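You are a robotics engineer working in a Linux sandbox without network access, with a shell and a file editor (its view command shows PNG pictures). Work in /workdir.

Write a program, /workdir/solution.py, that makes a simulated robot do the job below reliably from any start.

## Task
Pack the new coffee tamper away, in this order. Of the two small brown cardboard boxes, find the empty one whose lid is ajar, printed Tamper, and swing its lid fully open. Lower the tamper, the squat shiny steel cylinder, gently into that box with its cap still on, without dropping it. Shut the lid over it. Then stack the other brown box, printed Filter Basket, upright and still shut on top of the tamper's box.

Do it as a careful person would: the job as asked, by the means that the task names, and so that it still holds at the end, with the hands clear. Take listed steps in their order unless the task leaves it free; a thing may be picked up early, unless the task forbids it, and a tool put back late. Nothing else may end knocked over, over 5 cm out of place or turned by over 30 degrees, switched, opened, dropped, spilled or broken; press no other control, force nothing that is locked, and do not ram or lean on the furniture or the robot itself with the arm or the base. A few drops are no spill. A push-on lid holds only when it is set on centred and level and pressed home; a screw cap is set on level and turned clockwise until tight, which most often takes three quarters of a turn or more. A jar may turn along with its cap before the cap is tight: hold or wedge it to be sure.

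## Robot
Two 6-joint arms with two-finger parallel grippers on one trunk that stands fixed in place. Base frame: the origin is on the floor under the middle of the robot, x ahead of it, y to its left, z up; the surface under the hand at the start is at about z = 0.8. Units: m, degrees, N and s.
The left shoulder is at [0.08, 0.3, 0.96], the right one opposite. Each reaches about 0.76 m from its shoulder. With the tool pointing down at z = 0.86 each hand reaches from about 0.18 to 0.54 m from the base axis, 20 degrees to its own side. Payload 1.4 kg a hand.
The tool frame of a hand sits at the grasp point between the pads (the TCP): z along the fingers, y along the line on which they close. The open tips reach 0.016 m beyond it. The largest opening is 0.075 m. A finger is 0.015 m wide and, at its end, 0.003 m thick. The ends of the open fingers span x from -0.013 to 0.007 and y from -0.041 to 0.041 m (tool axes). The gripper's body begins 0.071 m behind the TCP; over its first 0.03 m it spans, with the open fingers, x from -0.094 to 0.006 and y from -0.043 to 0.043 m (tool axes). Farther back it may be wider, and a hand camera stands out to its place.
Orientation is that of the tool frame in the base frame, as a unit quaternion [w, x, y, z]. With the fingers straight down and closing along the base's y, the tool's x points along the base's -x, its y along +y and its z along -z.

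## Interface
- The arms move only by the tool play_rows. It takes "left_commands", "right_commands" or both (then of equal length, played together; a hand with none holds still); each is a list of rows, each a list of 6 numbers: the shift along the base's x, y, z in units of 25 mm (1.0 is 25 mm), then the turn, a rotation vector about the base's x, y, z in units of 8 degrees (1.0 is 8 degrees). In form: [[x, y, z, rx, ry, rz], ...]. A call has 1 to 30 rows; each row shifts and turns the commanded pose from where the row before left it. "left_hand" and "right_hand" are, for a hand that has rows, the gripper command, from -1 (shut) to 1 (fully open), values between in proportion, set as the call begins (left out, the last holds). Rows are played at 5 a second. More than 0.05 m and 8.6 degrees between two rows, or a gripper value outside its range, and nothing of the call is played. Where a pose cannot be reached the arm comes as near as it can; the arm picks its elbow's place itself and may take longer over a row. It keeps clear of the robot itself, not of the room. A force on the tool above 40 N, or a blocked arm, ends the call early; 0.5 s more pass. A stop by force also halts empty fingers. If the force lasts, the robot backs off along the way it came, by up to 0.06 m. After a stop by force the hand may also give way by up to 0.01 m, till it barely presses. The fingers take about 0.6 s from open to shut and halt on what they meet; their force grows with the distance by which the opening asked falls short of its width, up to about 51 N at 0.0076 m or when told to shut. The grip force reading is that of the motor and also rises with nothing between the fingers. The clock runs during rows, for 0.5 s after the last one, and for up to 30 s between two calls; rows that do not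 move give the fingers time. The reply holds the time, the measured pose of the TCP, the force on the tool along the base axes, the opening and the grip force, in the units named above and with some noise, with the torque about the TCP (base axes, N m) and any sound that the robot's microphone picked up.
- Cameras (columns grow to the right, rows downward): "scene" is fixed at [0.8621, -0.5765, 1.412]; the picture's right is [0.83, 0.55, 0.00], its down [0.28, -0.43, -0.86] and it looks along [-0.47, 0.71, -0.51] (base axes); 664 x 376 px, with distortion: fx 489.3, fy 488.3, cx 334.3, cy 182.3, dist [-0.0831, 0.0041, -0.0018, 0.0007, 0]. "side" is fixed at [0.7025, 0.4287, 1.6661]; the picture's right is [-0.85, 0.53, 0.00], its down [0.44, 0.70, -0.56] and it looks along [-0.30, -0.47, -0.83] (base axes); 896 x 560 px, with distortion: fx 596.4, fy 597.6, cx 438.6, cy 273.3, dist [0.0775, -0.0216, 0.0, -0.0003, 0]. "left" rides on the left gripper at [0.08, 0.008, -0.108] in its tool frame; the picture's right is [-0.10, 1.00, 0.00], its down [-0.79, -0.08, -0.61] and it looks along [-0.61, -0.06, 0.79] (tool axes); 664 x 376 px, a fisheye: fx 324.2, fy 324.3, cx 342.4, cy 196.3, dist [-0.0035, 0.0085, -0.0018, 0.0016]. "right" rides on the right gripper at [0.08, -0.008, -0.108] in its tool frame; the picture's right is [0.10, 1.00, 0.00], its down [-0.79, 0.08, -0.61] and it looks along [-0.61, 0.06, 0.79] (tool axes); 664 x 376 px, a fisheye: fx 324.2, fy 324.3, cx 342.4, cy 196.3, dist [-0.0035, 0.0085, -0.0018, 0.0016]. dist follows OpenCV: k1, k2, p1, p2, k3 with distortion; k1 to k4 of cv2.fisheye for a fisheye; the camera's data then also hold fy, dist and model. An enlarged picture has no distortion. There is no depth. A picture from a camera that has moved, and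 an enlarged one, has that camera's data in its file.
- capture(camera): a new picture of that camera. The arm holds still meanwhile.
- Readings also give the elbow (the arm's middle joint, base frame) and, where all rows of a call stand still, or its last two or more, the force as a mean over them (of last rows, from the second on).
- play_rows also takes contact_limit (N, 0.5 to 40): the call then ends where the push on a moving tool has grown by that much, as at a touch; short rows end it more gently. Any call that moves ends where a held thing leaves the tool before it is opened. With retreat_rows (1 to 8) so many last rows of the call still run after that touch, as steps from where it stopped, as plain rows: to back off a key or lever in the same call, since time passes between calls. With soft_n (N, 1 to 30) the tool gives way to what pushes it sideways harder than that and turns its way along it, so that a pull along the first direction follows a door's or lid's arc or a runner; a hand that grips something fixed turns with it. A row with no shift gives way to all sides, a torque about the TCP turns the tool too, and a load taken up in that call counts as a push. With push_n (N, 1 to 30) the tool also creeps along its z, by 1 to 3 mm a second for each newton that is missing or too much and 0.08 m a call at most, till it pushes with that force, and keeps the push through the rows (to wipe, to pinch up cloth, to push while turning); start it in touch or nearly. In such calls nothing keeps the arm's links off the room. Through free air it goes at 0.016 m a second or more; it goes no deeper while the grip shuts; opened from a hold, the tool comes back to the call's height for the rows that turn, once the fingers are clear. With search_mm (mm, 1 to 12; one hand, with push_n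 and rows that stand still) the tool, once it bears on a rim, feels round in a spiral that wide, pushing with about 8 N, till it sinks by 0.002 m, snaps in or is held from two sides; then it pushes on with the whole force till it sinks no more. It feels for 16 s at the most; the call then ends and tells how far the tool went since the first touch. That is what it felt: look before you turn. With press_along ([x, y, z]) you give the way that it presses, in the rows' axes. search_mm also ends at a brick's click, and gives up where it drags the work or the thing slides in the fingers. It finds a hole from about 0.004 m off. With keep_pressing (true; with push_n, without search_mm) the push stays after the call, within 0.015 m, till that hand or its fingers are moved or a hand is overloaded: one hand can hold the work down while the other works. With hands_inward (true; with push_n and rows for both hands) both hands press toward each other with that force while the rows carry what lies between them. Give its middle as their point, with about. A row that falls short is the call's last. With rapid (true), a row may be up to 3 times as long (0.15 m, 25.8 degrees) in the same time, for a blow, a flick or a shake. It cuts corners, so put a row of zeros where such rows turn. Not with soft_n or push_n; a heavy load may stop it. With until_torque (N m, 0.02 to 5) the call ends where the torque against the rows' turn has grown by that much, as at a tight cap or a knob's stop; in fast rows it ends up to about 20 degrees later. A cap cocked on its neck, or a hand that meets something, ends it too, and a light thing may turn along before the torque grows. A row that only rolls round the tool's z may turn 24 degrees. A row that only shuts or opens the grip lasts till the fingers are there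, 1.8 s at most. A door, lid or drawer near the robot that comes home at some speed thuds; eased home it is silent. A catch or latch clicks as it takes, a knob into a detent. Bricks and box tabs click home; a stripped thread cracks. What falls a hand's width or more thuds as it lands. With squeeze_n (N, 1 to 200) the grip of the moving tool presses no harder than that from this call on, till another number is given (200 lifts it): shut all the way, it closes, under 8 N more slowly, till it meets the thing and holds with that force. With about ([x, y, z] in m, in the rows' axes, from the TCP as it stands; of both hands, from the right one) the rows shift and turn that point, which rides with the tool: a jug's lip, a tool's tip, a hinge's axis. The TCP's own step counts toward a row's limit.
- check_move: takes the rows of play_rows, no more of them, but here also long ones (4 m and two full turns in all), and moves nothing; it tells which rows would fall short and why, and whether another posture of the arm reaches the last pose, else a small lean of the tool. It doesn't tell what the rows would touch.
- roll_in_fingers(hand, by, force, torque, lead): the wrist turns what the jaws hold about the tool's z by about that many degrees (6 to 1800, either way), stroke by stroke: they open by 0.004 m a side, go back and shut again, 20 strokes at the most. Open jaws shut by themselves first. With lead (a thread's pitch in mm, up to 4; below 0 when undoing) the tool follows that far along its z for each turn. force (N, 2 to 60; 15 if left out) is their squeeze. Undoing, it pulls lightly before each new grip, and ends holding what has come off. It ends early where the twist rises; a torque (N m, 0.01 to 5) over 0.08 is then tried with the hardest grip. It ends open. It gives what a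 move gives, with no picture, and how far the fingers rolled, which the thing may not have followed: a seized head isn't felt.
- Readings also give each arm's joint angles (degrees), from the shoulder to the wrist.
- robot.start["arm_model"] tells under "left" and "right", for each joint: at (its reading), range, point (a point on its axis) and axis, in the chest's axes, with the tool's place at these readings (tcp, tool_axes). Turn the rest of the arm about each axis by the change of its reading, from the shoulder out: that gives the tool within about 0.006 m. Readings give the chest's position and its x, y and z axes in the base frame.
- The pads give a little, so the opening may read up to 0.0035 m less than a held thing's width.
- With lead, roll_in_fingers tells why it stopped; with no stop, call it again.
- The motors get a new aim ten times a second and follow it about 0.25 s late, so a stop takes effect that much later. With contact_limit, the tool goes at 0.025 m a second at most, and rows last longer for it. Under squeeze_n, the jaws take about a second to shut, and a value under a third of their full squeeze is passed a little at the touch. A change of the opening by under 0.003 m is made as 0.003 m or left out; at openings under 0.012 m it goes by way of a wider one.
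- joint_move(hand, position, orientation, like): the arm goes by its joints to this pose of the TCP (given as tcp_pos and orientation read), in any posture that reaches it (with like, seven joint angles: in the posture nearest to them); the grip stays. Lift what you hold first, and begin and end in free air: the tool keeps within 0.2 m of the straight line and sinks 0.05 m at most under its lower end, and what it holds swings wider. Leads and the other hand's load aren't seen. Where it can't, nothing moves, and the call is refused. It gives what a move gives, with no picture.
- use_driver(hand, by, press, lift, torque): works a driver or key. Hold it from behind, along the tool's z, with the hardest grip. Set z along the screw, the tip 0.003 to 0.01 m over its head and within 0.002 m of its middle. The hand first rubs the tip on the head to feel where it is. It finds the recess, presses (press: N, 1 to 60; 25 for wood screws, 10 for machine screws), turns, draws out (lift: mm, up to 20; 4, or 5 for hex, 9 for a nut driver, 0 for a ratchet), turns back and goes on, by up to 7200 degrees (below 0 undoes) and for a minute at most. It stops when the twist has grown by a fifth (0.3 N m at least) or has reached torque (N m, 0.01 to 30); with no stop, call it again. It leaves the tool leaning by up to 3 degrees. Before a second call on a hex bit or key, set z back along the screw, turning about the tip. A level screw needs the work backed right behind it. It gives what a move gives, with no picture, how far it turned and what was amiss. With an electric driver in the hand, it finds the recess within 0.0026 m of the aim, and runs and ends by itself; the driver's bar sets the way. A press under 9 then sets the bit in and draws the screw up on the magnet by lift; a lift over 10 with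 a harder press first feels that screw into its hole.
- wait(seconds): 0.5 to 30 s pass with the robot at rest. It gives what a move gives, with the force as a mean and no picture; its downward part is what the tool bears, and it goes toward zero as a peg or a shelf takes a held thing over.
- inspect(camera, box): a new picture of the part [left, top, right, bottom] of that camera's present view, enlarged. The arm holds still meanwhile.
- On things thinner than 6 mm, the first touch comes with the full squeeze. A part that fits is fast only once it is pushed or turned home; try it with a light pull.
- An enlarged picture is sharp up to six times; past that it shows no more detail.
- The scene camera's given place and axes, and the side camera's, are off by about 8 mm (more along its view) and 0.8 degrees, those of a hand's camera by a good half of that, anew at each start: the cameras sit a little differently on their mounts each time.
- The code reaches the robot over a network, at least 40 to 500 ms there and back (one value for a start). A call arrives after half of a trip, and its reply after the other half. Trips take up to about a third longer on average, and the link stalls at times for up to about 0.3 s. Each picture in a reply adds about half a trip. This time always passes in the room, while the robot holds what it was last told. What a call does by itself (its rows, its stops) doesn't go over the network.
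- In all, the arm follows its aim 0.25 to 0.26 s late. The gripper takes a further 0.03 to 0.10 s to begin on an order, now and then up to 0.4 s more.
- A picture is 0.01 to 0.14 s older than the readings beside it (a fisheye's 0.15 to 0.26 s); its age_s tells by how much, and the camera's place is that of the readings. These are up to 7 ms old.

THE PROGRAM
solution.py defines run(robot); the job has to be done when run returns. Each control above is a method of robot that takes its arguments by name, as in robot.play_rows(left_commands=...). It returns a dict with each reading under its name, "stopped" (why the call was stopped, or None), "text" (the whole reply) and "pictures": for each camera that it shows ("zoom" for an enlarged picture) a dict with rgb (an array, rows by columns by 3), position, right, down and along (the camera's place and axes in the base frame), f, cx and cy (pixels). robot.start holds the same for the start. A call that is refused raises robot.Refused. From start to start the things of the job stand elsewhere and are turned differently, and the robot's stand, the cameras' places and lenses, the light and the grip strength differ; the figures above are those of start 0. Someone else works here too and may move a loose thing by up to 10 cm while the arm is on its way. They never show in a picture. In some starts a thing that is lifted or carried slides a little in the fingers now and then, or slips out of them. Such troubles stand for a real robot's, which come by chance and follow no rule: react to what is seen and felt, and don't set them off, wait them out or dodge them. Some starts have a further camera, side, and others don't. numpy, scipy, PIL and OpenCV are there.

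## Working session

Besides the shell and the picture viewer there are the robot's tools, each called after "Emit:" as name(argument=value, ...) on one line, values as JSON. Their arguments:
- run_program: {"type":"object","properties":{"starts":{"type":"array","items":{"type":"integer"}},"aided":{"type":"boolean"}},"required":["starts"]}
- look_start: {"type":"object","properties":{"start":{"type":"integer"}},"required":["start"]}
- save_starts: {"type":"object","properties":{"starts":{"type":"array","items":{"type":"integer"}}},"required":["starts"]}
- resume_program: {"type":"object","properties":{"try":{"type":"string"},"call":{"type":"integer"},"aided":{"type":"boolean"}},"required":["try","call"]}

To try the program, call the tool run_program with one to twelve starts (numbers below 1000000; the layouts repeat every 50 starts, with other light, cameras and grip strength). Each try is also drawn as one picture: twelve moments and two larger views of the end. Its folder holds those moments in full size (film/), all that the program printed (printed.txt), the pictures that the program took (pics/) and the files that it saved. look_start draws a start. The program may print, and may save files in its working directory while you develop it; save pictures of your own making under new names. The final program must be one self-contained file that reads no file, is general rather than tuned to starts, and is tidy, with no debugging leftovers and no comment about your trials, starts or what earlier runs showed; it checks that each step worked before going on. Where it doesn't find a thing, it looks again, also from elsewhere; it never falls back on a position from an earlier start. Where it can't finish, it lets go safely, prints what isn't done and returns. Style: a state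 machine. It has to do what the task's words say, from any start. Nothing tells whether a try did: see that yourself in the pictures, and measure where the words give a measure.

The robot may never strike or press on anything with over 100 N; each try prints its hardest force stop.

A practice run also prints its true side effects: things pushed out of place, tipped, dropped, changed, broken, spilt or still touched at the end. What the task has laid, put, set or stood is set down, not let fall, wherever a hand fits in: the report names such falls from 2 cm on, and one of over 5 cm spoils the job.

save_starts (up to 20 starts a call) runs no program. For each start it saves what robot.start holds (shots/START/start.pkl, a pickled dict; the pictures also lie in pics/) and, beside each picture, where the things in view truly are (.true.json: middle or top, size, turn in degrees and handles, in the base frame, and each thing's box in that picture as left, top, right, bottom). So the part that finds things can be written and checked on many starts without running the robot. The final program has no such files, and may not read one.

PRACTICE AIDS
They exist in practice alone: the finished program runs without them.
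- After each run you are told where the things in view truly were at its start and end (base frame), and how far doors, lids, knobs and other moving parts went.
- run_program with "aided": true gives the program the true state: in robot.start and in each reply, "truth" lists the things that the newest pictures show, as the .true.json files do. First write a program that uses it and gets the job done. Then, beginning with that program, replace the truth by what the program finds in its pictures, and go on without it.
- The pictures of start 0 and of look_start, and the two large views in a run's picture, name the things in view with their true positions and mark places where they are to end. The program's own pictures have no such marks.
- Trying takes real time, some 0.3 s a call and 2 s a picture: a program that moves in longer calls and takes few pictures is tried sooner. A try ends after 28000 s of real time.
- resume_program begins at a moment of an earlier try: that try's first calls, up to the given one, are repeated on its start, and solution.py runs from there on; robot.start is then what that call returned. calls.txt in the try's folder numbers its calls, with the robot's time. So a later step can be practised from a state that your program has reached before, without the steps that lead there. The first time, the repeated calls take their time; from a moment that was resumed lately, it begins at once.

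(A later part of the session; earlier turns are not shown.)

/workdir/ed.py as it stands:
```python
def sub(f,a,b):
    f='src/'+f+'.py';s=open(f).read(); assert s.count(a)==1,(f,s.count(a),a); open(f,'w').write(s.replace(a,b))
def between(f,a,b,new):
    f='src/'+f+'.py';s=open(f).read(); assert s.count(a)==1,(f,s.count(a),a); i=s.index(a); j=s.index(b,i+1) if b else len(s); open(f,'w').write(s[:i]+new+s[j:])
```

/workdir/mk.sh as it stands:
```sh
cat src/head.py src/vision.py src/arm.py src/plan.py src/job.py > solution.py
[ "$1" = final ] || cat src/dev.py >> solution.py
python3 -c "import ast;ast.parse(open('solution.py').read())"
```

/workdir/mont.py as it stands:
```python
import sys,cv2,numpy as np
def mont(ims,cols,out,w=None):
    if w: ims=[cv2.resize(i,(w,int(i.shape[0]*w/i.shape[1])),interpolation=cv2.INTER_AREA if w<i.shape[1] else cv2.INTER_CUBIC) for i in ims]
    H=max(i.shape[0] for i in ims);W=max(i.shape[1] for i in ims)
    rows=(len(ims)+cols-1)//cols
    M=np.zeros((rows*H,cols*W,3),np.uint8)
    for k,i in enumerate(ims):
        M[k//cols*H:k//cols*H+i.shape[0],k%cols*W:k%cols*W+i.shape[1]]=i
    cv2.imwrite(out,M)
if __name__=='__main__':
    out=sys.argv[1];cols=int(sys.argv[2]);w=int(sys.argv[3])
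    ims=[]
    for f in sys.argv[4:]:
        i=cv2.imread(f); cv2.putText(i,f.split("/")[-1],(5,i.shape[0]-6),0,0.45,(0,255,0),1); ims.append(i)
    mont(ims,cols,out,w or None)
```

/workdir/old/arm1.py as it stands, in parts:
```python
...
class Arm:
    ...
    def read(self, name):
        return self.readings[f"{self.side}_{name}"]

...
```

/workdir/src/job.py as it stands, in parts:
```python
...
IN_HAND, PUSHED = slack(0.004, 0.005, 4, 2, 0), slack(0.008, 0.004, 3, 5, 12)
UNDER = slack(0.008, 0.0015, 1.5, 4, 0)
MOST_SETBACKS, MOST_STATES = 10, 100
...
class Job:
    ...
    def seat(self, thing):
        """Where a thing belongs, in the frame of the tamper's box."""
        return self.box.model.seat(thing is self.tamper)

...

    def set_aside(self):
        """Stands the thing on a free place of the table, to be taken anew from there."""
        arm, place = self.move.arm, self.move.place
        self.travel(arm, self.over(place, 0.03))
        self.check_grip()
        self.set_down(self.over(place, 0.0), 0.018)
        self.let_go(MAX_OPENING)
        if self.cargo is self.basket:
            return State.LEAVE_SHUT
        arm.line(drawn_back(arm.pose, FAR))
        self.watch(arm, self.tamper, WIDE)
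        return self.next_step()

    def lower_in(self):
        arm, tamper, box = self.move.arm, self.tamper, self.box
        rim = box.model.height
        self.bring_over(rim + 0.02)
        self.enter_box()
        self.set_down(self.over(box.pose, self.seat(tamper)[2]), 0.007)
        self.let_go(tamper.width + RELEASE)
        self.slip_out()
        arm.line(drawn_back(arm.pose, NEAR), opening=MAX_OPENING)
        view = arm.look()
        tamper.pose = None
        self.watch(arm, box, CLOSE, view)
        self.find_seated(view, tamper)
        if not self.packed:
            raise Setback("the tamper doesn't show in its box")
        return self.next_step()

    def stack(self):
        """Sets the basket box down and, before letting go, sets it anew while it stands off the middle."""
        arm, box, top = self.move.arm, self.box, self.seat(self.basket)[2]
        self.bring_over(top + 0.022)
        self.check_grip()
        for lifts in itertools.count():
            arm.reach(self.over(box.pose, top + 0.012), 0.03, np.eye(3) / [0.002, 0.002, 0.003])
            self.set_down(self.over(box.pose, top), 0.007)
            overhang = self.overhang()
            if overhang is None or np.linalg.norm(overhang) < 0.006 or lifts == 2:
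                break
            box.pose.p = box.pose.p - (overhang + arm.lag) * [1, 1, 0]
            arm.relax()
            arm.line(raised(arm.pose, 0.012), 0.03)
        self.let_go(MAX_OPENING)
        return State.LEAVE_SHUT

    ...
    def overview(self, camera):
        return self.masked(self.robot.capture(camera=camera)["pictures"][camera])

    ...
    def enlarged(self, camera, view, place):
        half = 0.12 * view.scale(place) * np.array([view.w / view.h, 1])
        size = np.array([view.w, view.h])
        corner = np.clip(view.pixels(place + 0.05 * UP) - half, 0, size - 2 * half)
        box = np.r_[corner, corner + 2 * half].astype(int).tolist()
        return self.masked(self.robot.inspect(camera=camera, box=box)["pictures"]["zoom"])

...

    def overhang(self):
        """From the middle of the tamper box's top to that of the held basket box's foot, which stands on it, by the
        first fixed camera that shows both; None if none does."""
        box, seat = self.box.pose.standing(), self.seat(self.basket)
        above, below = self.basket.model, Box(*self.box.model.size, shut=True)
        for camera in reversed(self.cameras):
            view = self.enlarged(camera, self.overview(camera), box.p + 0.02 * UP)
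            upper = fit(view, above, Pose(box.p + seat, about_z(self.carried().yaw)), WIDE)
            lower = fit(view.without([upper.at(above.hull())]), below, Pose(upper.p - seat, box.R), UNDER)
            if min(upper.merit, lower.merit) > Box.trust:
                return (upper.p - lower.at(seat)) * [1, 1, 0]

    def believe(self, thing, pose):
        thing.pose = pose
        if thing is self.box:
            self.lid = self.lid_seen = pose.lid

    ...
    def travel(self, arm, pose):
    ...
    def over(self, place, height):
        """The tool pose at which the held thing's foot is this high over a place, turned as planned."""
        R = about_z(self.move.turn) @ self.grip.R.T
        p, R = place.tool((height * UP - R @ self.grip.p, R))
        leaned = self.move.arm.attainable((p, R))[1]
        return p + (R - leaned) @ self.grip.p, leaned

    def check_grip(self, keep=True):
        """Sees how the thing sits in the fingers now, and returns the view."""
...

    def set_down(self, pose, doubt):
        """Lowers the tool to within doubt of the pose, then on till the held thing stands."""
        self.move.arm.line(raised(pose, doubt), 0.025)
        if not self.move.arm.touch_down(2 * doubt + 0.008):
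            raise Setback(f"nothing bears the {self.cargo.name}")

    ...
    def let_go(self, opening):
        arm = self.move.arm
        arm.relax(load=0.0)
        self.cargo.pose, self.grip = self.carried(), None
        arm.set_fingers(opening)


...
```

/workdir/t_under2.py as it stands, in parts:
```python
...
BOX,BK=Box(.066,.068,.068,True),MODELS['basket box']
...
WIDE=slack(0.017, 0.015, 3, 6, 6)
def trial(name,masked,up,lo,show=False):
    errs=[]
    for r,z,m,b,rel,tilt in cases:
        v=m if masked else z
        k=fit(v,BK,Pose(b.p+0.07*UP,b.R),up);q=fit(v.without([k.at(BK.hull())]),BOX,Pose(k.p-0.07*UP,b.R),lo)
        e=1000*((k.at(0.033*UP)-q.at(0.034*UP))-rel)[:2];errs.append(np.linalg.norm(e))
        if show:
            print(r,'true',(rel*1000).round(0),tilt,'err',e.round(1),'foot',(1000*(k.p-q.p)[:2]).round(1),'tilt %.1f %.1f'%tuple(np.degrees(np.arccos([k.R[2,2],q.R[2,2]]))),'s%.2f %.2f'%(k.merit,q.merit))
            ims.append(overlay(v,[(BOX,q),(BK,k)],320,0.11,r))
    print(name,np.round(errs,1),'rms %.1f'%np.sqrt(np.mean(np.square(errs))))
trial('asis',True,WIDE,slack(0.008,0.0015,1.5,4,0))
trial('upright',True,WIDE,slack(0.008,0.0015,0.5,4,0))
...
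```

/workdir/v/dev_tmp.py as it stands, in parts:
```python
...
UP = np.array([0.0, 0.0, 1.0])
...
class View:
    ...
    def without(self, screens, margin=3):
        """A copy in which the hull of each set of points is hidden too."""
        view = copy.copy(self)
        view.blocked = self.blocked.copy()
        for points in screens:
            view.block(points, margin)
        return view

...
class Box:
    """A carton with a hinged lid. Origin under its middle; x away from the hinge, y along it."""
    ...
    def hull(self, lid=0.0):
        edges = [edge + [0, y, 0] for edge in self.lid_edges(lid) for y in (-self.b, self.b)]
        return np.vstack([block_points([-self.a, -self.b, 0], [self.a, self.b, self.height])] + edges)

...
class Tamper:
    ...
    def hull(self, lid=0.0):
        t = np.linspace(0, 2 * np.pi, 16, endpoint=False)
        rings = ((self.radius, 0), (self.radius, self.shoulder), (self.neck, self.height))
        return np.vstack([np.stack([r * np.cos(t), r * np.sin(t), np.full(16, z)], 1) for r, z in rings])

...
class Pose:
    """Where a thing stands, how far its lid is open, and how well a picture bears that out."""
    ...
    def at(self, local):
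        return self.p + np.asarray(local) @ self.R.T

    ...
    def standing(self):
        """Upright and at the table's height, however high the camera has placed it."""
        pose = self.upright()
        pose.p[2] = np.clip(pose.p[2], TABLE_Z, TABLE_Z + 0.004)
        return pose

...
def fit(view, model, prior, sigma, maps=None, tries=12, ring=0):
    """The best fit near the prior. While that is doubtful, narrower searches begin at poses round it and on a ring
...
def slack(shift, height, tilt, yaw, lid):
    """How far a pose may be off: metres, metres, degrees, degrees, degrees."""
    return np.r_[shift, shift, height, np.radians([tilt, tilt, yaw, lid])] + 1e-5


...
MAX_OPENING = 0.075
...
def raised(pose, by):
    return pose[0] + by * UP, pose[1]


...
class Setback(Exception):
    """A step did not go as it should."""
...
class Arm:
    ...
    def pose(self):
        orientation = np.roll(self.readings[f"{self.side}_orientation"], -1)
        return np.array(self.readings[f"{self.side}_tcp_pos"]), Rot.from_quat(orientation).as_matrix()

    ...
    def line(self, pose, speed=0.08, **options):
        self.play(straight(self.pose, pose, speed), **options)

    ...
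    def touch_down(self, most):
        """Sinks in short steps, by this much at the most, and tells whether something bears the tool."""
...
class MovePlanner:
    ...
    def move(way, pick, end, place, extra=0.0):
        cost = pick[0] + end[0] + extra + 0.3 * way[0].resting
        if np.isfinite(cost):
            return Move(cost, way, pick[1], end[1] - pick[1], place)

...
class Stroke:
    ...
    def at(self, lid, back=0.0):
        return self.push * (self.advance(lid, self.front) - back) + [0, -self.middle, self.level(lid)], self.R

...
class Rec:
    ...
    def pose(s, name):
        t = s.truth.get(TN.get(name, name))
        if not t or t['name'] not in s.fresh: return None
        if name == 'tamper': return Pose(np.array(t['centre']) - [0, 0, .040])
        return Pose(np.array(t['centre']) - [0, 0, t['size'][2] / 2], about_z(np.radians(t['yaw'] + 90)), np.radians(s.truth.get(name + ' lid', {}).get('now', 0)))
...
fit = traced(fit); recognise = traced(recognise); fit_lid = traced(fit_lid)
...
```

View /workdir/v/m.png

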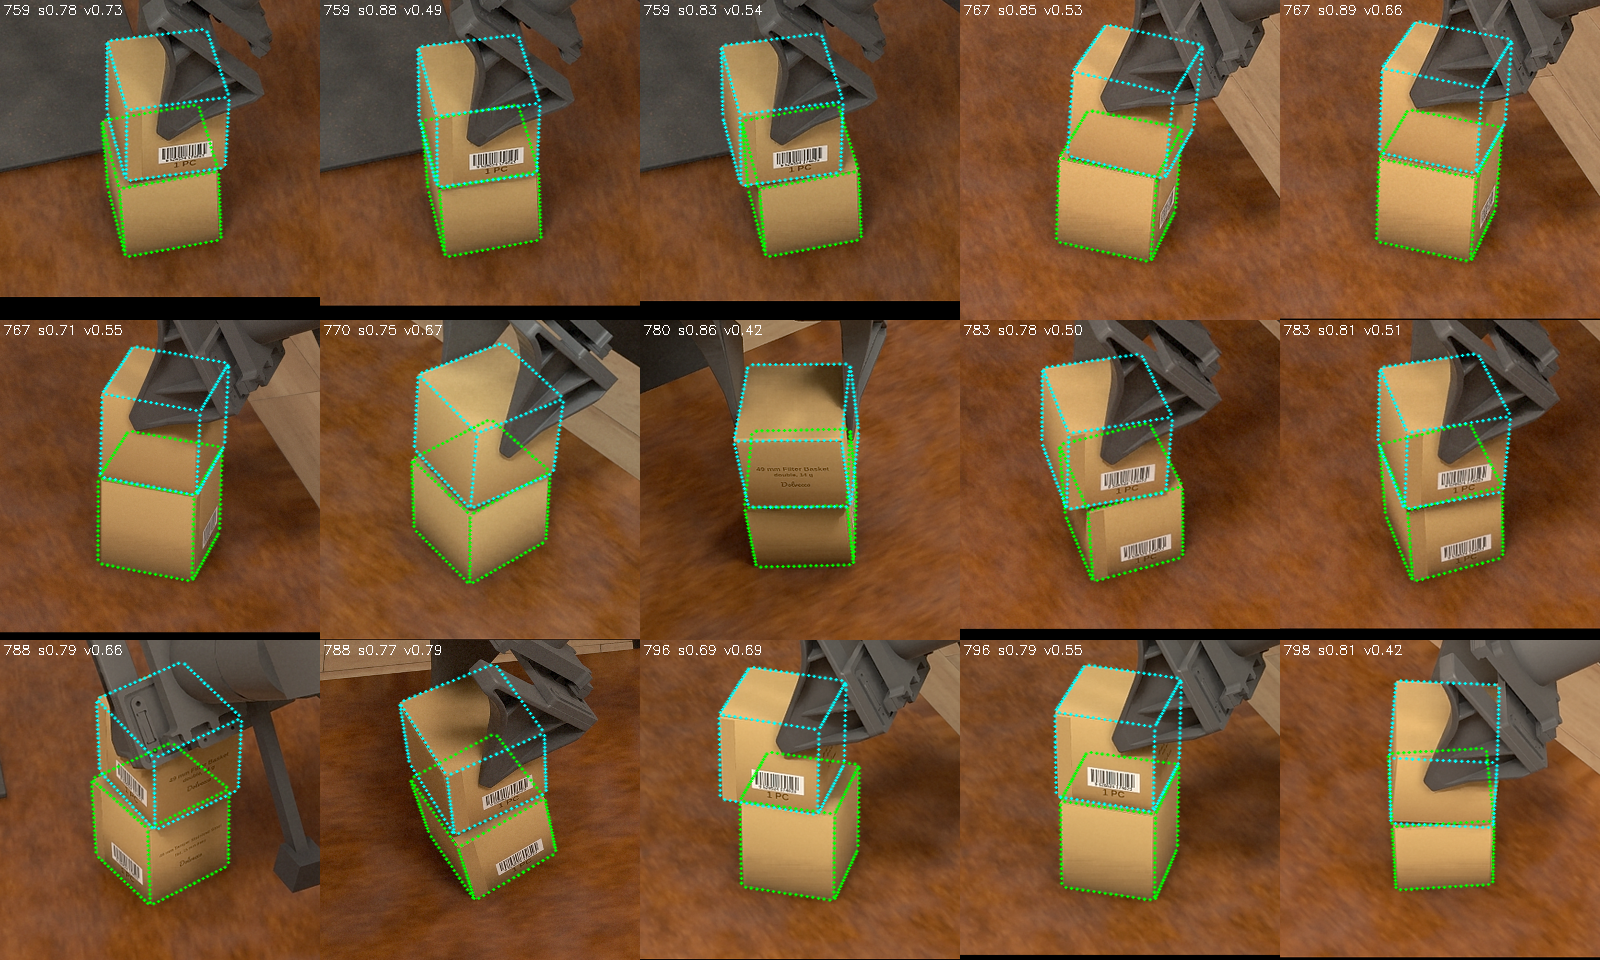

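```bash
cd /workdir && python3 - <<'E'
s=open('t_under2.py').read()
s=s.replace("Pose(k.p-0.07*UP,b.R),lo)","Pose(np.r_[k.p[:2],k.at(BK.hull())[:,2].min()-H],b.R),lo)")
s=s[:s.index("trial('asis'")]+"""
for H in(0.068,0.069,0.07):
  trial('H%.3f'%H,False,slack(0.017,0.015,2.5,3,0),slack(0.008,0.001,0.5,2,0),H==0.069)
  trial('H%.3f wide'%H,False,WIDE,slack(0.008,0.001,0.5,2,0))
"""
open('t_under3.py','w').write(s)
E
python3 t_under3.py
```

```text
H0.068 [2.  2.8 1.9 0.6 1.8 0.8 1.3 1.7 2.1 1.1 0.8 1.8 2.  0.9 1.5] rms 1.7
H0.068 wide [2.  2.8 1.6 0.5 1.9 0.8 1.3 1.7 2.1 1.  3.5 1.8 1.9 0.9 1.5] rms 1.8
759 true [-7. -2. 69.] 3 err [-0.2 -1.2] foot [-5.  -2.9] tilt 4.3 0.4 s0.66 0.79
759 true [ 0.  3. 69.] 3 err [-0.7 -1.9] foot [1.1 1.5] tilt 3.8 0.5 s0.64 0.89
759 true [10. -1. 69.] 3 err [ 0.  -1.1] foot [12.1 -1.4] tilt 3.9 0.4 s0.60 0.84
767 true [-7.  3. 68.] 2 err [0.3 0.4] foot [-6.2  2.7] tilt 1.7 0.2 s0.61 0.85
767 true [-2. -3. 67.] 0 err [-0.3 -0.8] foot [-2.1 -3.4] tilt 0.6 1.3 s0.55 0.89
767 true [-2. -3. 67.] 0 err [-0.3  1.6] foot [-1.9 -1.7] tilt 0.7 0.4 s0.58 0.71
770 true [-4.  2. 70.] 4 err [ 0.2 -0.6] foot [-1.6  0.9] tilt 3.7 0.3 s0.61 0.77
780 true [ 3.  4. 70.] 4 err [-1.  -0.8] foot [3.9 3.1] tilt 3.2 0.1 s0.73 0.86
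783 true [10.  0. 70.] 4 err [ 0.6 -1.3] foot [13.1 -1.8] tilt 3.8 0.7 s0.63 0.80
783 true [ 0.  4. 70.] 4 err [ 0.3 -0.3] foot [3.  3.1] tilt 4.0 0.9 s0.68 0.82
788 true [-7.  4. 70.] 5 err [0.8 0.4] foot [-6.  1.] tilt 5.5 0.5 s0.51 0.81
788 true [-7.  4. 70.] 5 err [2.3 0.4] foot [-4.3  1.2] tilt 5.6 0.6 s0.71 0.82
796 true [10. -7. 68.] 0 err [0.8 3.2] foot [10.8 -4.3] tilt 1.1 0.5 s0.58 0.74
796 true [-2. -5. 68.] 0 err [1.4 1.6] foot [-0.7 -3.8] tilt 0.9 0.4 s0.59 0.79
798 true [-2.  2. 70.] 5 err [0.4 2.1] foot [-1.3  3.1] tilt 2.0 0.2 s0.66 0.83
H0.069 [1.2 2.  1.1 0.5 0.8 1.7 0.6 1.3 1.4 0.4 0.9 2.3 3.3 2.1 2.2] rms 1.7
H0.069 wide [1.2 2.  0.8 0.6 0.9 1.7 0.6 1.3 1.5 0.4 2.6 2.4 4.2 2.1 2.2] rms 1.9
H0.070 [0.4 1.3 0.3 1.5 0.2 4.3 0.7 1.1 1.1 0.7 1.5 2.9 5.8 3.5 2.8] rms 2.5
H0.070 wide [0.4 1.3 0.2 1.6 0.1 3.  0.7 1.1 1.1 0.7 1.8 2.9 5.7 3.5 2.8] rms 2.3
```

```bash
cd /workdir && python3 - <<'E'
from ed import *
sub('job','UNDER = slack(0.008, 0.0015, 1.5, 4, 0)','UNDER = slack(0.008, 0.001, 0.5, 2, 0)')
between('job','    def overhang(self):','    def believe(','''    def overhang(self):
        """How far the held basket box stands off the middle of the other, by the first fixed camera that shows both;
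        None if none does. The hand isn't masked, as it is never quite where it is read."""
        box, above, below = self.box.pose.standing(), self.basket.model, Box(*self.box.model.size, shut=True)
        for camera in reversed(self.cameras):
            view = self.enlarged(camera, self.overview(camera), box.p + 0.02 * UP)
            view.blocked[:] = 0
            upper = fit(view, above, Pose(box.at(self.seat(self.basket)), box.R), WIDE)
            hull = upper.at(above.hull())
            foot = np.r_[upper.p[:2], hull[:, 2].min() - below.height]
            lower = fit(view.without([hull]), below, Pose(foot, box.R), UNDER)
            if upper.merit > 0.5 and lower.merit > below.trust:
                return (upper.p - lower.p) * [1, 1, 0]
        return None

''')
between('job','    def set_aside(self):','        self.let_go(MAX_OPENING)\n        if self.cargo is self.basket','''    def set_aside(self):
        """Stands the thing on a free place of the table, to be taken anew from there.
        The hand goes by the height at which it saw the thing stand, which allows for its own sag."""
        arm, place = self.move.arm, self.move.place
        place = Pose(np.r_[place.p[:2], self.origin.p[2]], place.R)
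        self.travel(arm, self.over(place, 0.03))
        self.check_grip()
        self.set_down(self.over(place, 0.004), 0.1)
''')
sub('job','self.set_down(self.over(box.pose, self.seat(tamper)[2]), 0.007)','self.set_down(self.over(box.pose, self.seat(tamper)[2]))')
sub('job','self.set_down(self.over(box.pose, top), 0.007)','self.set_down(self.over(box.pose, top))')
between('job','    def set_down(self, pose, doubt):','            raise Setback(f"nothing bears','''    def set_down(self, pose, most=0.022):
        """Lowers the tool to just above the pose, then on, by this much at the most, till the held thing stands."""
        self.move.arm.line(raised(pose, 0.007), 0.025)
        if not self.move.arm.touch_down(most):
''')
sub('job','np.linalg.norm(overhang) < 0.006 or','np.linalg.norm(overhang) < 0.005 or')
E
sh mk.sh && grep -n "set_down\|origin" src/job.py && sed -n '/def stack(self)/,/def leave_shut/p' src/job.py
```

```text
57:        self.move = self.grip = self.origin = None
173:        self.origin = thing.pose
195:        place = Pose(np.r_[place.p[:2], self.origin.p[2]], place.R)
198:        self.set_down(self.over(place, 0.004), 0.1)
211:        self.set_down(self.over(box.pose, self.seat(tamper)[2]))
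230:            self.set_down(self.over(box.pose, top))
305:                self.travel(self.move.arm, self.over(self.origin, 0.03))
654:    def set_down(self, pose, most=0.022):
    def stack(self):
        """Sets the basket box down and, before letting go, sets it anew while it stands off the middle."""
        arm, box, top = self.move.arm, self.box, self.seat(self.basket)[2]
        self.bring_over(top + 0.022)
        self.check_grip()
        for lifts in itertools.count():
            arm.reach(self.over(box.pose, top + 0.012), 0.03, np.eye(3) / [0.002, 0.002, 0.003])
            self.set_down(self.over(box.pose, top))
            overhang = self.overhang()
            if overhang is None or np.linalg.norm(overhang) < 0.005 or lifts == 2:
                break
            box.pose.p = box.pose.p - (overhang + arm.lag) * [1, 1, 0]
            arm.relax()
            arm.line(raised(arm.pose, 0.012), 0.03)
        self.let_go(MAX_OPENING)
        return State.LEAVE_SHUT

    def leave_shut(self):
```

Emit:
run_program(starts=[880,883,888,896,859,860,881,871], aided=true)

```text
start 880: the program ran to its end; ended at 421 s after 219 calls; force stops 0; side effects: none; picture: runs/051_start880/film.png
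truly, at the start (base frame, m): tamper box lid middle [0.435, 0.006, 0.894], turned to 44.3 degrees (shut 0.0, open 150.0); coffee tamper middle [0.701, 0.058, 0.845], turned -70.0 degrees; tamper box middle [0.44, 0.003, 0.834], turned -120.0 degrees; basket box middle [0.666, 0.346, 0.832], turned 63.0 degrees; tamping mat middle [0.61, -0.33, 0.803], turned -86.0 degrees; basket box lid middle [0.662, 0.348, 0.864], turned to -0.0 degrees (shut 0.0, open 150.0); espresso cup middle [0.575, 0.51, 0.828], turned 180.0 degrees; kitchen scale tare button middle [0.544, -0.615, 0.819], slid to -0.0 (shut 0.0, open 0.002); kitchen scale middle [0.63, -0.56, 0.809], turned -90.0 degrees; espresso cup middle [0.59, 0.6, 0.828], turned 110.0 degrees; milk pitcher middle [0.701, 0.485, 0.847], turned 60.0 degrees; bubble wrap middle [0.694, 0.081, 0.803], its own corners [[0.645, 0.178, 0.809], [0.647, -0.017, 0.809], [0.753, -0.02, 0.803], [0.745, 0.179, 0.803]], 100% lying open; tamper cap middle [0.701, 0.058, 0.818], turned -70.0 degrees; teaspoon middle [0.765, -0.36, 0.807], turned -10.0 degrees; sugar bowl middle [0.79, -0.445, 0.82], turned -90.0 degrees
truly, at the end (base frame, m): tamper box lid middle [0.491, 0.085, 0.868], turned to -0.0 degrees (shut 0.0, open 150.0); tamper box middle [0.488, 0.087, 0.834], turned -118.0 degrees; basket box middle [0.488, 0.088, 0.901], turned 62.0 degrees; espresso cup middle [0.575, 0.51, 0.828], turned 180.0 degrees; basket box lid middle [0.484, 0.09, 0.934], turned to -0.0 degrees (shut 0.0, open 150.0); tamping mat middle [0.61, -0.33, 0.803], turned -86.0 degrees; espresso cup middle [0.59, 0.6, 0.828], turned 110.0 degrees
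truly, parts that move: tamper box lid turns from 0 (shut) to 150 (open) degrees: 44.3 at the start, -0 to 150 on the way, -0 at the end; basket box lid turns from 0 (shut) to 150 (open) degrees: -0 at the start, -0 to 0.1 on the way, -0 at the end; kitchen scale tare button slides from 0 (shut) to 2 (open) mm: -0 at the start, -0 to -0 on the way, -0 at the end; brew lever turns from 0 (shut) to 62 (open) degrees: -0 at the start, -0 to -0 on the way, -0 at the end; steam wand turns from 0 (shut) to 55 (open) degrees: -0 at the start, -0 to -0 on the way, -0 at the end

start 883: the program ran to its end; ended at 341 s after 185 calls; force stops 0; side effects: none; picture: runs/051_start883/film.png
truly, at the start (base frame, m): tamper box lid middle [0.479, -0.041, 0.894], turned to 44.3 degrees (shut 0.0, open 150.0); coffee tamper middle [0.701, 0.008, 0.845], turned -70.0 degrees; tamper box middle [0.484, -0.042, 0.834], turned -104.0 degrees; basket box middle [0.577, 0.195, 0.832], turned -84.0 degrees; basket box lid middle [0.581, 0.195, 0.864], turned to -0.0 degrees (shut 0.0, open 150.0); tamping mat middle [0.61, -0.38, 0.803], turned -86.0 degrees; espresso cup middle [0.575, 0.46, 0.828], turned 180.0 degrees; espresso cup middle [0.59, 0.55, 0.828], turned 110.0 degrees; milk pitcher middle [0.701, 0.435, 0.847], turned 60.0 degrees; kitchen scale middle [0.63, -0.61, 0.809], turned -90.0 degrees; kitchen scale tare button middle [0.544, -0.665, 0.819], slid to -0.0 (shut 0.0, open 0.002); bubble wrap middle [0.694, 0.031, 0.803], its own corners [[0.645, 0.128, 0.809], [0.647, -0.067, 0.809], [0.753, -0.07, 0.803], [0.745, 0.129, 0.803]], 100% lying open; teaspoon middle [0.765, -0.41, 0.807], turned -10.0 degrees; tamper cap middle [0.701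, 0.008, 0.818], turned -70.0 degrees; sugar bowl middle [0.79, -0.495, 0.82], turned -90.0 degrees
truly, at the end (base frame, m): tamper box lid middle [0.489, -0.043, 0.868], turned to -0.0 degrees (shut 0.0, open 150.0); tamper box middle [0.484, -0.043, 0.834], turned -103.0 degrees; basket box middle [0.485, -0.041, 0.901], turned -104.0 degrees; espresso cup middle [0.575, 0.46, 0.828], turned 180.0 degrees; espresso cup middle [0.59, 0.55, 0.828], turned 110.0 degrees; tamping mat middle [0.61, -0.38, 0.803], turned -86.0 degrees; kitchen scale tare button middle [0.544, -0.665, 0.819], slid to -0.0 (shut 0.0, open 0.002)
truly, parts that move: tamper box lid turns from 0 (shut) to 150 (open) degrees: 44.3 at the start, -0 to 150 on the way, -0 at the end; basket box lid turns from 0 (shut) to 150 (open) degrees: -0 at the start, -0 to -0 on the way, -0 at the end; kitchen scale tare button slides from 0 (shut) to 2 (open) mm: -0 at the start, -0 to -0 on the way, -0 at the end

start 888: the program ran to its end; ended at 312 s after 180 calls; force stops 0; side effects: none; picture: runs/051_start888/film.png
truly, at the start (base frame, m): tamper box lid middle [0.382, -0.195, 0.894], turned to 44.3 degrees (shut 0.0, open 150.0); coffee tamper middle [0.651, 0.008, 0.845], turned -70.0 degrees; tamper box middle [0.385, -0.2, 0.834], turned -150.0 degrees; basket box middle [0.561, 0.205, 0.832], turned -103.0 degrees; basket box lid middle [0.565, 0.204, 0.864], turned to -0.0 degrees (shut 0.0, open 150.0); tamping mat middle [0.56, -0.38, 0.803], turned -86.0 degrees; espresso cup middle [0.525, 0.46, 0.828], turned 180.0 degrees; espresso cup middle [0.54, 0.55, 0.828], turned 110.0 degrees; milk pitcher middle [0.651, 0.435, 0.847], turned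 60.0 degrees; teaspoon middle [0.715, -0.41, 0.807], turned -10.0 degrees; kitchen scale middle [0.58, -0.61, 0.809], turned -90.0 degrees; bubble wrap middle [0.644, 0.031, 0.803], its own corners [[0.595, 0.128, 0.809], [0.597, -0.067, 0.809], [0.703, -0.07, 0.803], [0.695, 0.129, 0.803]], 100% lying open; kitchen scale tare button middle [0.494, -0.665, 0.819], slid to -0.0 (shut 0.0, open 0.002); tamper cap middle [0.651, 0.008, 0.818], turned -70.0 degrees; sugar bowl middle [0.74, -0.495, 0.82], turned -90.0 degrees; brew lever middle [0.597, 0.67, 1.048], turned to -0.0 degrees (shut 0.0, open 62.0)
truly, at the end (base frame, m): tamper box lid middle [0.386, -0.203, 0.868], turned to -0.0 degrees (shut 0.0, open 150.0); tamper box middle [0.383, -0.199, 0.834], turned -152.0 degrees; basket box middle [0.385, -0.196, 0.901], turned -160.0 degrees; basket box lid middle [0.387, -0.2, 0.934], turned to -0.0 degrees (shut 0.0, open 150.0); espresso cup middle [0.525, 0.46, 0.828], turned 180.0 degrees; espresso cup middle [0.54, 0.55, 0.828], turned 110.0 degrees; tamping mat middle [0.56, -0.38, 0.803], turned -86.0 degrees; kitchen scale tare button middle [0.494, -0.665, 0.819], slid to -0.0 (shut 0.0, open 0.002); kitchen scale middle [0.58, -0.61, 0.809], turned -90.0 degrees; brew lever middle [0.597, 0.67, 1.048], turned to -0.0 degrees (shut 0.0, open 62.0)
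truly, parts that move: tamper box lid turns from 0 (shut) to 150 (open) degrees: 44.3 at the start, -0 to 150 on the way, -0 at the end; basket box lid turns from 0 (shut) to 150 (open) degrees: -0 at the start, -0 to -0 on the way, -0 at the end; kitchen scale tare button slides from 0 (shut) to 2 (open) mm: -0 at the start, -0 to -0 on the way, -0 at the end; brew lever turns from 0 (shut) to 62 (open) degrees: -0 at the start, -0 to -0 on the way, -0 at the end

start 896: the program ran to its end; ended at 425 s after 207 calls; force stops 0; side effects: none; picture: runs/051_start896/film.png
truly, at the start (base frame, m): tamper box lid middle [0.446, -0.187, 0.894], turned to 44.3 degrees (shut 0.0, open 150.0); coffee tamper middle [0.701, 0.008, 0.845], turned -70.0 degrees; tamper box middle [0.442, -0.184, 0.834], turned 54.0 degrees; basket box middle [0.774, 0.251, 0.832], turned -95.0 degrees; tamping mat middle [0.61, -0.38, 0.803], turned -86.0 degrees; espresso cup middle [0.575, 0.46, 0.828], turned 180.0 degrees; espresso cup middle [0.59, 0.55, 0.828], turned 110.0 degrees; milk pitcher middle [0.701, 0.435, 0.847], turned 60.0 degrees; basket box lid middle [0.778, 0.251, 0.864], turned to -0.0 degrees (shut 0.0, open 150.0); kitchen scale middle [0.63, -0.61, 0.809], turned -90.0 degrees; kitchen scale tare button middle [0.544, -0.665, 0.819], slid to -0.0 (shut 0.0, open 0.002); bubble wrap middle [0.694, 0.031, 0.803], its own corners [[0.645, 0.128, 0.809], [0.647, -0.067, 0.809], [0.753, -0.07, 0.803], [0.745, 0.129, 0.803]], 100% lying open; teaspoon middle [0.765, -0.41, 0.807], turned -10.0 degrees; tamper cap middle [0.701, 0.008, 0.818], turned -70.0 degrees; sugar bowl middle [0.79, -0.495, 0.82], turned -90.0 degrees
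truly, at the end (base frame, m): tamper box lid middle [0.438, -0.181, 0.868], turned to -0.0 degrees (shut 0.0, open 150.0); tamper box middle [0.442, -0.184, 0.834], turned 51.0 degrees; basket box middle [0.443, -0.185, 0.901], turned -132.0 degrees; basket box lid middle [0.446, -0.188, 0.934], turned to 0.1 degrees (shut 0.0, open 150.0); espresso cup middle [0.575, 0.46, 0.828], turned 180.0 degrees; tamping mat middle [0.61, -0.38, 0.803], turned -86.0 degrees; kitchen scale tare button middle [0.544, -0.665, 0.819], slid to -0.0 (shut 0.0, open 0.002)
truly, parts that move: tamper box lid turns from 0 (shut) to 150 (open) degrees: 44.3 at the start, -0 to 150 on the way, -0 at the end; basket box lid turns from 0 (shut) to 150 (open) degrees: -0 at the start, -0 to 0.3 on the way, 0.1 at the end; kitchen scale tare button slides from 0 (shut) to 2 (open) mm: -0 at the start, -0 to -0 on the way, -0 at the end; steam wand turns from 0 (shut) to 55 (open) degrees: -0 at the start, -0 to -0 on the way, -0 at the end; steam knob turns from 0 (shut) to 120 (open) degrees: 0 at the start, 0 to 0 on the way, 0 at the end

start 859: the program ran to its end; ended at 369 s after 206 calls; force stops 0; side effects: none; picture: runs/051_start859/film.png
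truly, at the start (base frame, m): tamper box lid middle [0.508, -0.208, 0.894], turned to 44.3 degrees (shut 0.0, open 150.0); coffee tamper middle [0.701, 0.008, 0.845], turned -70.0 degrees; tamper box middle [0.507, -0.203, 0.834], turned 7.0 degrees; basket box middle [0.705, 0.203, 0.832], turned 16.0 degrees; tamping mat middle [0.61, -0.38, 0.803], turned -86.0 degrees; espresso cup middle [0.575, 0.46, 0.828], turned 180.0 degrees; espresso cup middle [0.59, 0.55, 0.828], turned 110.0 degrees; basket box lid middle [0.704, 0.207, 0.864], turned to -0.0 degrees (shut 0.0, open 150.0); milk pitcher middle [0.701, 0.435, 0.847], turned 60.0 degrees; kitchen scale middle [0.63, -0.61, 0.809], turned -90.0 degrees; kitchen scale tare button middle [0.544, -0.665, 0.819], slid to -0.0 (shut 0.0, open 0.002); bubble wrap middle [0.694, 0.031, 0.803], its own corners [[0.645, 0.128, 0.809], [0.647, -0.067, 0.809], [0.753, -0.07, 0.803], [0.745, 0.129, 0.803]], 100% lying open; teaspoon middle [0.765, -0.41, 0.807], turned -10.0 degrees; tamper cap middle [0.701, 0.008, 0.818], turned -70.0 degrees; sugar bowl middle [0.79, -0.495, 0.82], turned -90.0 degrees
truly, at the end (base frame, m): tamper box lid middle [0.508, -0.2, 0.868], turned to -0.0 degrees (shut 0.0, open 150.0); tamper box middle [0.508, -0.205, 0.834], turned 6.0 degrees; basket box middle [0.501, -0.207, 0.901], turned -84.0 degrees; basket box lid middle [0.505, -0.206, 0.933], turned to -0.0 degrees (shut 0.0, open 150.0); espresso cup middle [0.575, 0.46, 0.828], turned 180.0 degrees; tamping mat middle [0.61, -0.38, 0.803], turned -86.0 degrees; kitchen scale tare button middle [0.544, -0.665, 0.819], slid to -0.0 (shut 0.0, open 0.002)
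truly, parts that move: tamper box lid turns from 0 (shut) to 150 (open) degrees: 44.3 at the start, -0 to 150 on the way, -0 at the end; basket box lid turns from 0 (shut) to 150 (open) degrees: -0 at the start, -0 to -0 on the way, -0 at the end; kitchen scale tare button slides from 0 (shut) to 2 (open) mm: -0 at the start, -0 to -0 on the way, -0 at the end; steam wand turns from 0 (shut) to 55 (open) degrees: -0 at the start, -0 to -0 on the way, -0 at the end

start 860: the program ran to its end; ended at 366 s after 186 calls; force stops 0; side effects: none; picture: runs/051_start860/film.png
truly, at the start (base frame, m): tamper box lid middle [0.451, -0.152, 0.894], turned to 44.3 degrees (shut 0.0, open 150.0); coffee tamper middle [0.701, 0.008, 0.845], turned -70.0 degrees; tamper box middle [0.447, -0.148, 0.834], turned 45.0 degrees; basket box middle [0.561, 0.152, 0.832], turned 119.0 degrees; basket box lid middle [0.557, 0.15, 0.864], turned to -0.0 degrees (shut 0.0, open 150.0); tamping mat middle [0.61, -0.38, 0.803], turned -86.0 degrees; espresso cup middle [0.575, 0.46, 0.828], turned 180.0 degrees; espresso cup middle [0.59, 0.55, 0.828], turned 110.0 degrees; milk pitcher middle [0.701, 0.435, 0.847], turned 60.0 degrees; kitchen scale middle [0.63, -0.61, 0.809], turned -90.0 degrees; kitchen scale tare button middle [0.544, -0.665, 0.819], slid to -0.0 (shut 0.0, open 0.002); bubble wrap middle [0.694, 0.031, 0.803], its own corners [[0.645, 0.128, 0.809], [0.647, -0.067, 0.809], [0.753, -0.07, 0.803], [0.745, 0.129, 0.803]], 100% lying open; teaspoon middle [0.765, -0.41, 0.807], turned -10.0 degrees; tamper cap middle [0.701, 0.008, 0.818], turned -70.0 degrees; sugar bowl middle [0.79, -0.495, 0.82], turned -90.0 degrees
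truly, at the end (base frame, m): tamper box lid middle [0.448, -0.146, 0.868], turned to -0.0 degrees (shut 0.0, open 150.0); tamper box middle [0.451, -0.15, 0.834], turned 43.0 degrees; basket box middle [0.452, -0.148, 0.901], turned 135.0 degrees; basket box lid middle [0.449, -0.151, 0.934], turned to -0.0 degrees (shut 0.0, open 150.0); espresso cup middle [0.575, 0.46, 0.828], turned 180.0 degrees; tamping mat middle [0.61, -0.38, 0.803], turned -86.0 degrees; kitchen scale tare button middle [0.544, -0.665, 0.819], slid to -0.0 (shut 0.0, open 0.002)
truly, parts that move: tamper box lid turns from 0 (shut) to 150 (open) degrees: 44.3 at the start, -0 to 150 on the way, -0 at the end; basket box lid turns from 0 (shut) to 150 (open) degrees: -0 at the start, -0 to -0 on the way, -0 at the end; kitchen scale tare button slides from 0 (shut) to 2 (open) mm: -0 at the start, -0 to -0 on the way, -0 at the end

start 881: the program ran to its end; ended at 333 s after 166 calls; force stops 0; side effects: none; picture: runs/051_start881/film.png
truly, at the start (base frame, m): tamper box lid middle [0.37, -0.174, 0.894], turned to 44.3 degrees (shut 0.0, open 150.0); coffee tamper middle [0.701, -0.092, 0.845], turned -70.0 degrees; tamper box middle [0.373, -0.179, 0.834], turned -147.0 degrees; basket box middle [0.52, 0.172, 0.832], turned -68.0 degrees; basket box lid middle [0.524, 0.174, 0.864], turned to -0.0 degrees (shut 0.0, open 150.0); espresso cup middle [0.575, 0.36, 0.828], turned 180.0 degrees; espresso cup middle [0.59, 0.45, 0.828], turned 110.0 degrees; tamping mat middle [0.61, -0.48, 0.803], turned -86.0 degrees; milk pitcher middle [0.701, 0.335, 0.847], turned 60.0 degrees; tamper cap middle [0.701, -0.092, 0.818], turned -70.0 degrees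; bubble wrap middle [0.694, -0.069, 0.803], its own corners [[0.645, 0.028, 0.809], [0.647, -0.167, 0.809], [0.753, -0.17, 0.803], [0.745, 0.029, 0.803]], 100% lying open; brew lever middle [0.647, 0.57, 1.048], turned to -0.0 degrees (shut 0.0, open 62.0)
truly, at the end (base frame, m): tamper box lid middle [0.375, -0.18, 0.868], turned to -0.0 degrees (shut 0.0, open 150.0); coffee tamper middle [0.373, -0.178, 0.842], turned -112.0 degrees; tamper box middle [0.373, -0.177, 0.834], turned -149.0 degrees; basket box middle [0.372, -0.181, 0.901], turned -57.0 degrees; basket box lid middle [0.375, -0.178, 0.934], turned to 0.0 degrees (shut 0.0, open 150.0); tamper cap middle [0.373, -0.178, 0.815], turned -112.0 degrees; espresso cup middle [0.575, 0.36, 0.828], turned 180.0 degrees; espresso cup middle [0.59, 0.45, 0.828], turned 110.0 degrees; tamping mat middle [0.61, -0.48, 0.803], turned -86.0 degrees; brew lever middle [0.647, 0.57, 1.048], turned to -0.0 degrees (shut 0.0, open 62.0)
truly, parts that move: tamper box lid turns from 0 (shut) to 150 (open) degrees: 44.3 at the start, -0 to 150 on the way, -0 at the end; basket box lid turns from 0 (shut) to 150 (open) degrees: -0 at the start, -0 to 0.2 on the way, 0 at the end; brew lever turns from 0 (shut) to 62 (open) degrees: -0 at the start, -0 to -0 on the way, -0 at the end

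start 871: the program ran to its end; ended at 386 s after 211 calls; force stops 0; side effects: none; picture: runs/051_start871/film.png
truly, at the start (base frame, m): tamper box lid middle [0.592, -0.213, 0.894], turned to 44.3 degrees (shut 0.0, open 150.0); coffee tamper middle [0.701, 0.008, 0.845], turned -70.0 degrees; tamper box middle [0.587, -0.212, 0.834], turned 78.0 degrees; basket box middle [0.521, 0.272, 0.832], turned 156.0 degrees; basket box lid middle [0.519, 0.268, 0.864], turned to -0.0 degrees (shut 0.0, open 150.0); tamping mat middle [0.61, -0.38, 0.803], turned -86.0 degrees; espresso cup middle [0.575, 0.46, 0.828], turned 180.0 degrees; espresso cup middle [0.59, 0.55, 0.828], turned 110.0 degrees; milk pitcher middle [0.701, 0.435, 0.847], turned 60.0 degrees; kitchen scale middle [0.63, -0.61, 0.809], turned -90.0 degrees; kitchen scale tare button middle [0.544, -0.665, 0.819], slid to -0.0 (shut 0.0, open 0.002); bubble wrap middle [0.694, 0.031, 0.803], its own corners [[0.645, 0.128, 0.809], [0.647, -0.067, 0.809], [0.753, -0.07, 0.803], [0.745, 0.129, 0.803]], 100% lying open; teaspoon middle [0.765, -0.41, 0.807], turned -10.0 degrees; tamper cap middle [0.701, 0.008, 0.818], turned -70.0 degrees; sugar bowl middle [0.79, -0.495, 0.82], turned -90.0 degrees
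truly, at the end (base frame, m): tamper box lid middle [0.586, -0.21, 0.868], turned to -0.0 degrees (shut 0.0, open 150.0); tamper box middle [0.59, -0.211, 0.834], turned 77.0 degrees; basket box middle [0.584, -0.213, 0.901], turned 78.0 degrees; espresso cup middle [0.575, 0.46, 0.828], turned 180.0 degrees; basket box lid middle [0.58, -0.212, 0.934], turned to -0.0 degrees (shut 0.0, open 150.0); espresso cup middle [0.59, 0.55, 0.828], turned 110.0 degrees; tamping mat middle [0.61, -0.38, 0.803], turned -86.0 degrees; kitchen scale tare button middle [0.544, -0.665, 0.819], slid to -0.0 (shut 0.0, open 0.002)
truly, parts that move: tamper box lid turns from 0 (shut) to 150 (open) degrees: 44.3 at the start, -0 to 150 on the way, -0 at the end; basket box lid turns from 0 (shut) to 150 (open) degrees: -0 at the start, -0 to -0 on the way, -0 at the end; kitchen scale tare button slides from 0 (shut) to 2 (open) mm: -0 at the start, -0 to -0 on the way, -0 at the end; brew lever turns from 0 (shut) to 62 (open) degrees: -0 at the start, -0 to -0 on the way, -0 at the end
```

```bash
cd /workdir && for d in runs/051_*; do echo $d; grep -v "^ \|^==" $d/out.txt | cut -c1-150; grep overhang $d/out.txt | cut -c1-150; done; python3 t_aside.py | grep 051_
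```

```text
runs/051_start859
The tamper is packed, its box is shut, and the basket box stands on it.
cpu 40 mounts [[3.8, -1.3, 2.9, 2.9, 4.2, 2.0], [2.6, 2.3, 0.8, -1.2, -0.4, 0.1]]
  overhang [-4.8 -1.3  0. ] | B[508, -205, 834]/0 L0.0 [503, -206, 901]/0
runs/051_start860
The tamper is packed, its box is shut, and the basket box stands on it.
cpu 43 mounts [[-0.9, -1.0, 4.5, -2.7, 1.8, 2.6], [-3.0, -0.8, 4.5, -1.2, -0.9, 5.7]]
  overhang [9.8 0.3 0. ] | B[450, -149, 834]/0 L-0.0 [458, -145, 906]/6
  overhang [ 1.7 -0.9  0. ] | B[451, -150, 834]/0 L-0.0 [450, -148, 906]/6
runs/051_start871
The tamper is packed, its box is shut, and the basket box stands on it.
cpu 41 mounts [[1.1, -4.4, -2.1, 3.7, 3.2, 4.1], [1.5, -0.8, -2.1, 3.2, -0.6, 1.3]]
  overhang [-3.4 -1.4  0. ] | B[590, -211, 834]/0 L-0.0 [586, -212, 902]/2
runs/051_start880
OPEN_LID: the tamper box isn't where it was last seen
The tamper is packed, its box is shut, and the basket box stands on it.
cpu 49 mounts [[-0.4, -2.6, -1.4, 4.7, 2.1, 1.7], [2.5, -1.3, -4.5, 1.4, 3.2, 7.3]]
  overhang [3.6 4.1 0. ] | B[487, 87, 834]/0 L-0.0 [490, 90, 903]/2
  overhang [ 1.5 -1.2  0. ] | B[488, 87, 834]/0 L-0.0 [489, 86, 903]/2
runs/051_start881
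The tamper is packed, its box is shut, and the basket box stands on it.
cpu 45 mounts [[-0.1, -0.7, -1.9, 0.4, 1.2, 5.9], [2.6, -0.8, -7.5, 5.1, 2.2, 9.2]]
  overhang [-1.6 -4.3  0. ] | B[372, -177, 834]/0 L-0.0 [370, -181, 902]/1
runs/051_start883
The tamper is packed, its box is shut, and the basket box stands on it.
cpu 30 mounts [[-2.0, 0.5, 3.1, 2.4, -0.1, -2.7], [-0.9, 2.9, 3.7, 2.0, 0.9, 0.7]]
  overhang [ 9.3 -1.1  0. ] | B[484, -42, 834]/0 L-0.0 [491, -44, 904]/4
  overhang [2.3 0.3 0. ] | B[484, -43, 834]/0 L-0.0 [485, -42, 903]/3
runs/051_start888
The tamper is packed, its box is shut, and the basket box stands on it.
cpu 40 mounts [[2.0, -0.6, 5.2, 0.7, 3.0, 3.7], [-1.4, 1.7, 4.5, 6.7, 0.2, 1.5]]
  overhang [-7.9  3.9  0. ] | B[383, -199, 834]/0 L-0.0 [375, -192, 905]/6
  overhang [1.  1.9 0. ] | B[383, -199, 834]/0 L-0.0 [385, -197, 906]/6
runs/051_start896
The tamper is packed, its box is shut, and the basket box stands on it.
cpu 40 mounts [[2.6, 1.9, -0.8, -0.6, 3.5, 8.6], [4.5, -4.1, 2.1, 0.7, -3.5, -8.2]]
  overhang [ 8.9 -5.   0. ] | B[442, -183, 834]/0 L-0.0 [450, -188, 902]/1
  overhang [1.4 0.7 0. ] | B[442, -184, 834]/0 L-0.0 [443, -184, 902]/1
```

```bash
cd /workdir && sh mk.sh final && awk 'length>120' solution.py; python3 -m pyflakes solution.py 2>&1 | head; grep -n "truth\|open(\|pickle\|imwrite\|print(" solution.py; cp solution.py v/final_e.py; rm -rf v/src_e; cp -r src v/src_e; wc -l solution.py; diff v/final_d.py solution.py
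```

```text
python3.13: No module named pyflakes
1455:                print(f"{state.name}: {trouble}")
1659:        print("The tamper is packed, its box is shut, and the basket box stands on it.")
1661:            print("Not done: the basket box's lid still looks ajar.")
1686:        print("Not done: " + "; ".join(steps[done:]) + ".")
2067 solution.py
290c290,291
<         self.a, self.b, self.height, self.shut = depth / 2, width / 2, height, shut
---
>         self.size, self.shut = (depth, width, height), shut
>         self.a, self.b, self.height = depth / 2, width / 2, height
598c599
<     model, maps = Box(2 * model.a, 2 * model.b, model.height), EdgeMaps(view, pose.at(0.05 * UP), 0.12)
---
>     model, maps = Box(*model.size), EdgeMaps(view, pose.at(0.05 * UP), 0.12)
1409a1411
> UNDER = slack(0.008, 0.001, 0.5, 2, 0)
1575c1577,1578
<         """Stands the thing on a free place of the table, to be taken anew from there."""
---
>         """Stands the thing on a free place of the table, to be taken anew from there.
>         The hand goes by the height at which it saw the thing stand, which allows for its own sag."""
1576a1580
>         place = Pose(np.r_[place.p[:2], self.origin.p[2]], place.R)
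1579c1583
<         self.set_down(self.over(place, 0.0), 0.018)
---
>         self.set_down(self.over(place, 0.004), 0.1)
1592c1596
<         self.set_down(self.over(box.pose, self.seat(tamper)[2]), 0.007)
---
>         self.set_down(self.over(box.pose, self.seat(tamper)[2]))
1605c1609,1610
<         arm, top = self.move.arm, self.seat(self.basket)[2]
---
>         """Sets the basket box down and, before letting go, sets it anew while it stands off the middle."""
>         arm, box, top = self.move.arm, self.box, self.seat(self.basket)[2]
1608,1609c1613,1621
<         arm.reach(self.over(self.box.pose, top + 0.012), 0.03, np.eye(3) / [0.002, 0.002, 0.003])
<         self.set_down(self.over(self.box.pose, top), 0.007)
---
>         for lifts in itertools.count():
>             arm.reach(self.over(box.pose, top + 0.012), 0.03, np.eye(3) / [0.002, 0.002, 0.003])
>             self.set_down(self.over(box.pose, top))
>             overhang = self.overhang()
>             if overhang is None or np.linalg.norm(overhang) < 0.005 or lifts == 2:
>                 break
>             box.pose.p = box.pose.p - (overhang + arm.lag) * [1, 1, 0]
>             arm.relax()
>             arm.line(raised(arm.pose, 0.012), 0.03)
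1768a1781,1795
>     def overhang(self):
>         """How far the held basket box stands off the middle of the other, by the first fixed camera that shows both;
>         None if none does. The hand isn't masked, as it is never quite where it is read."""
>         box, above, below = self.box.pose.standing(), self.basket.model, Box(*self.box.model.size, shut=True)
>         for camera in reversed(self.cameras):
>             view = self.enlarged(camera, self.overview(camera), box.p + 0.02 * UP)
>             view.blocked[:] = 0
>             upper = fit(view, above, Pose(box.at(self.seat(self.basket)), box.R), WIDE)
>             hull = upper.at(above.hull())
>             foot = np.r_[upper.p[:2], hull[:, 2].min() - below.height]
>             lower = fit(view.without([hull]), below, Pose(foot, box.R), UNDER)
>             if upper.merit > 0.5 and lower.merit > below.trust:
>                 return (upper.p - lower.p) * [1, 1, 0]
>         return None
> 
2012,2015c2039,2042
<     def set_down(self, pose, doubt):
<         """Lowers the tool to within doubt of the pose, then on till the held thing stands."""
<         self.move.arm.line(raised(pose, doubt), 0.025)
<         if not self.move.arm.touch_down(2 * doubt + 0.008):
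---
>     def set_down(self, pose, most=0.022):
>         """Lowers the tool to just above the pose, then on, by this much at the most, till the held thing stands."""
>         self.move.arm.line(raised(pose, 0.007), 0.025)
>         if not self.move.arm.touch_down(most):
```

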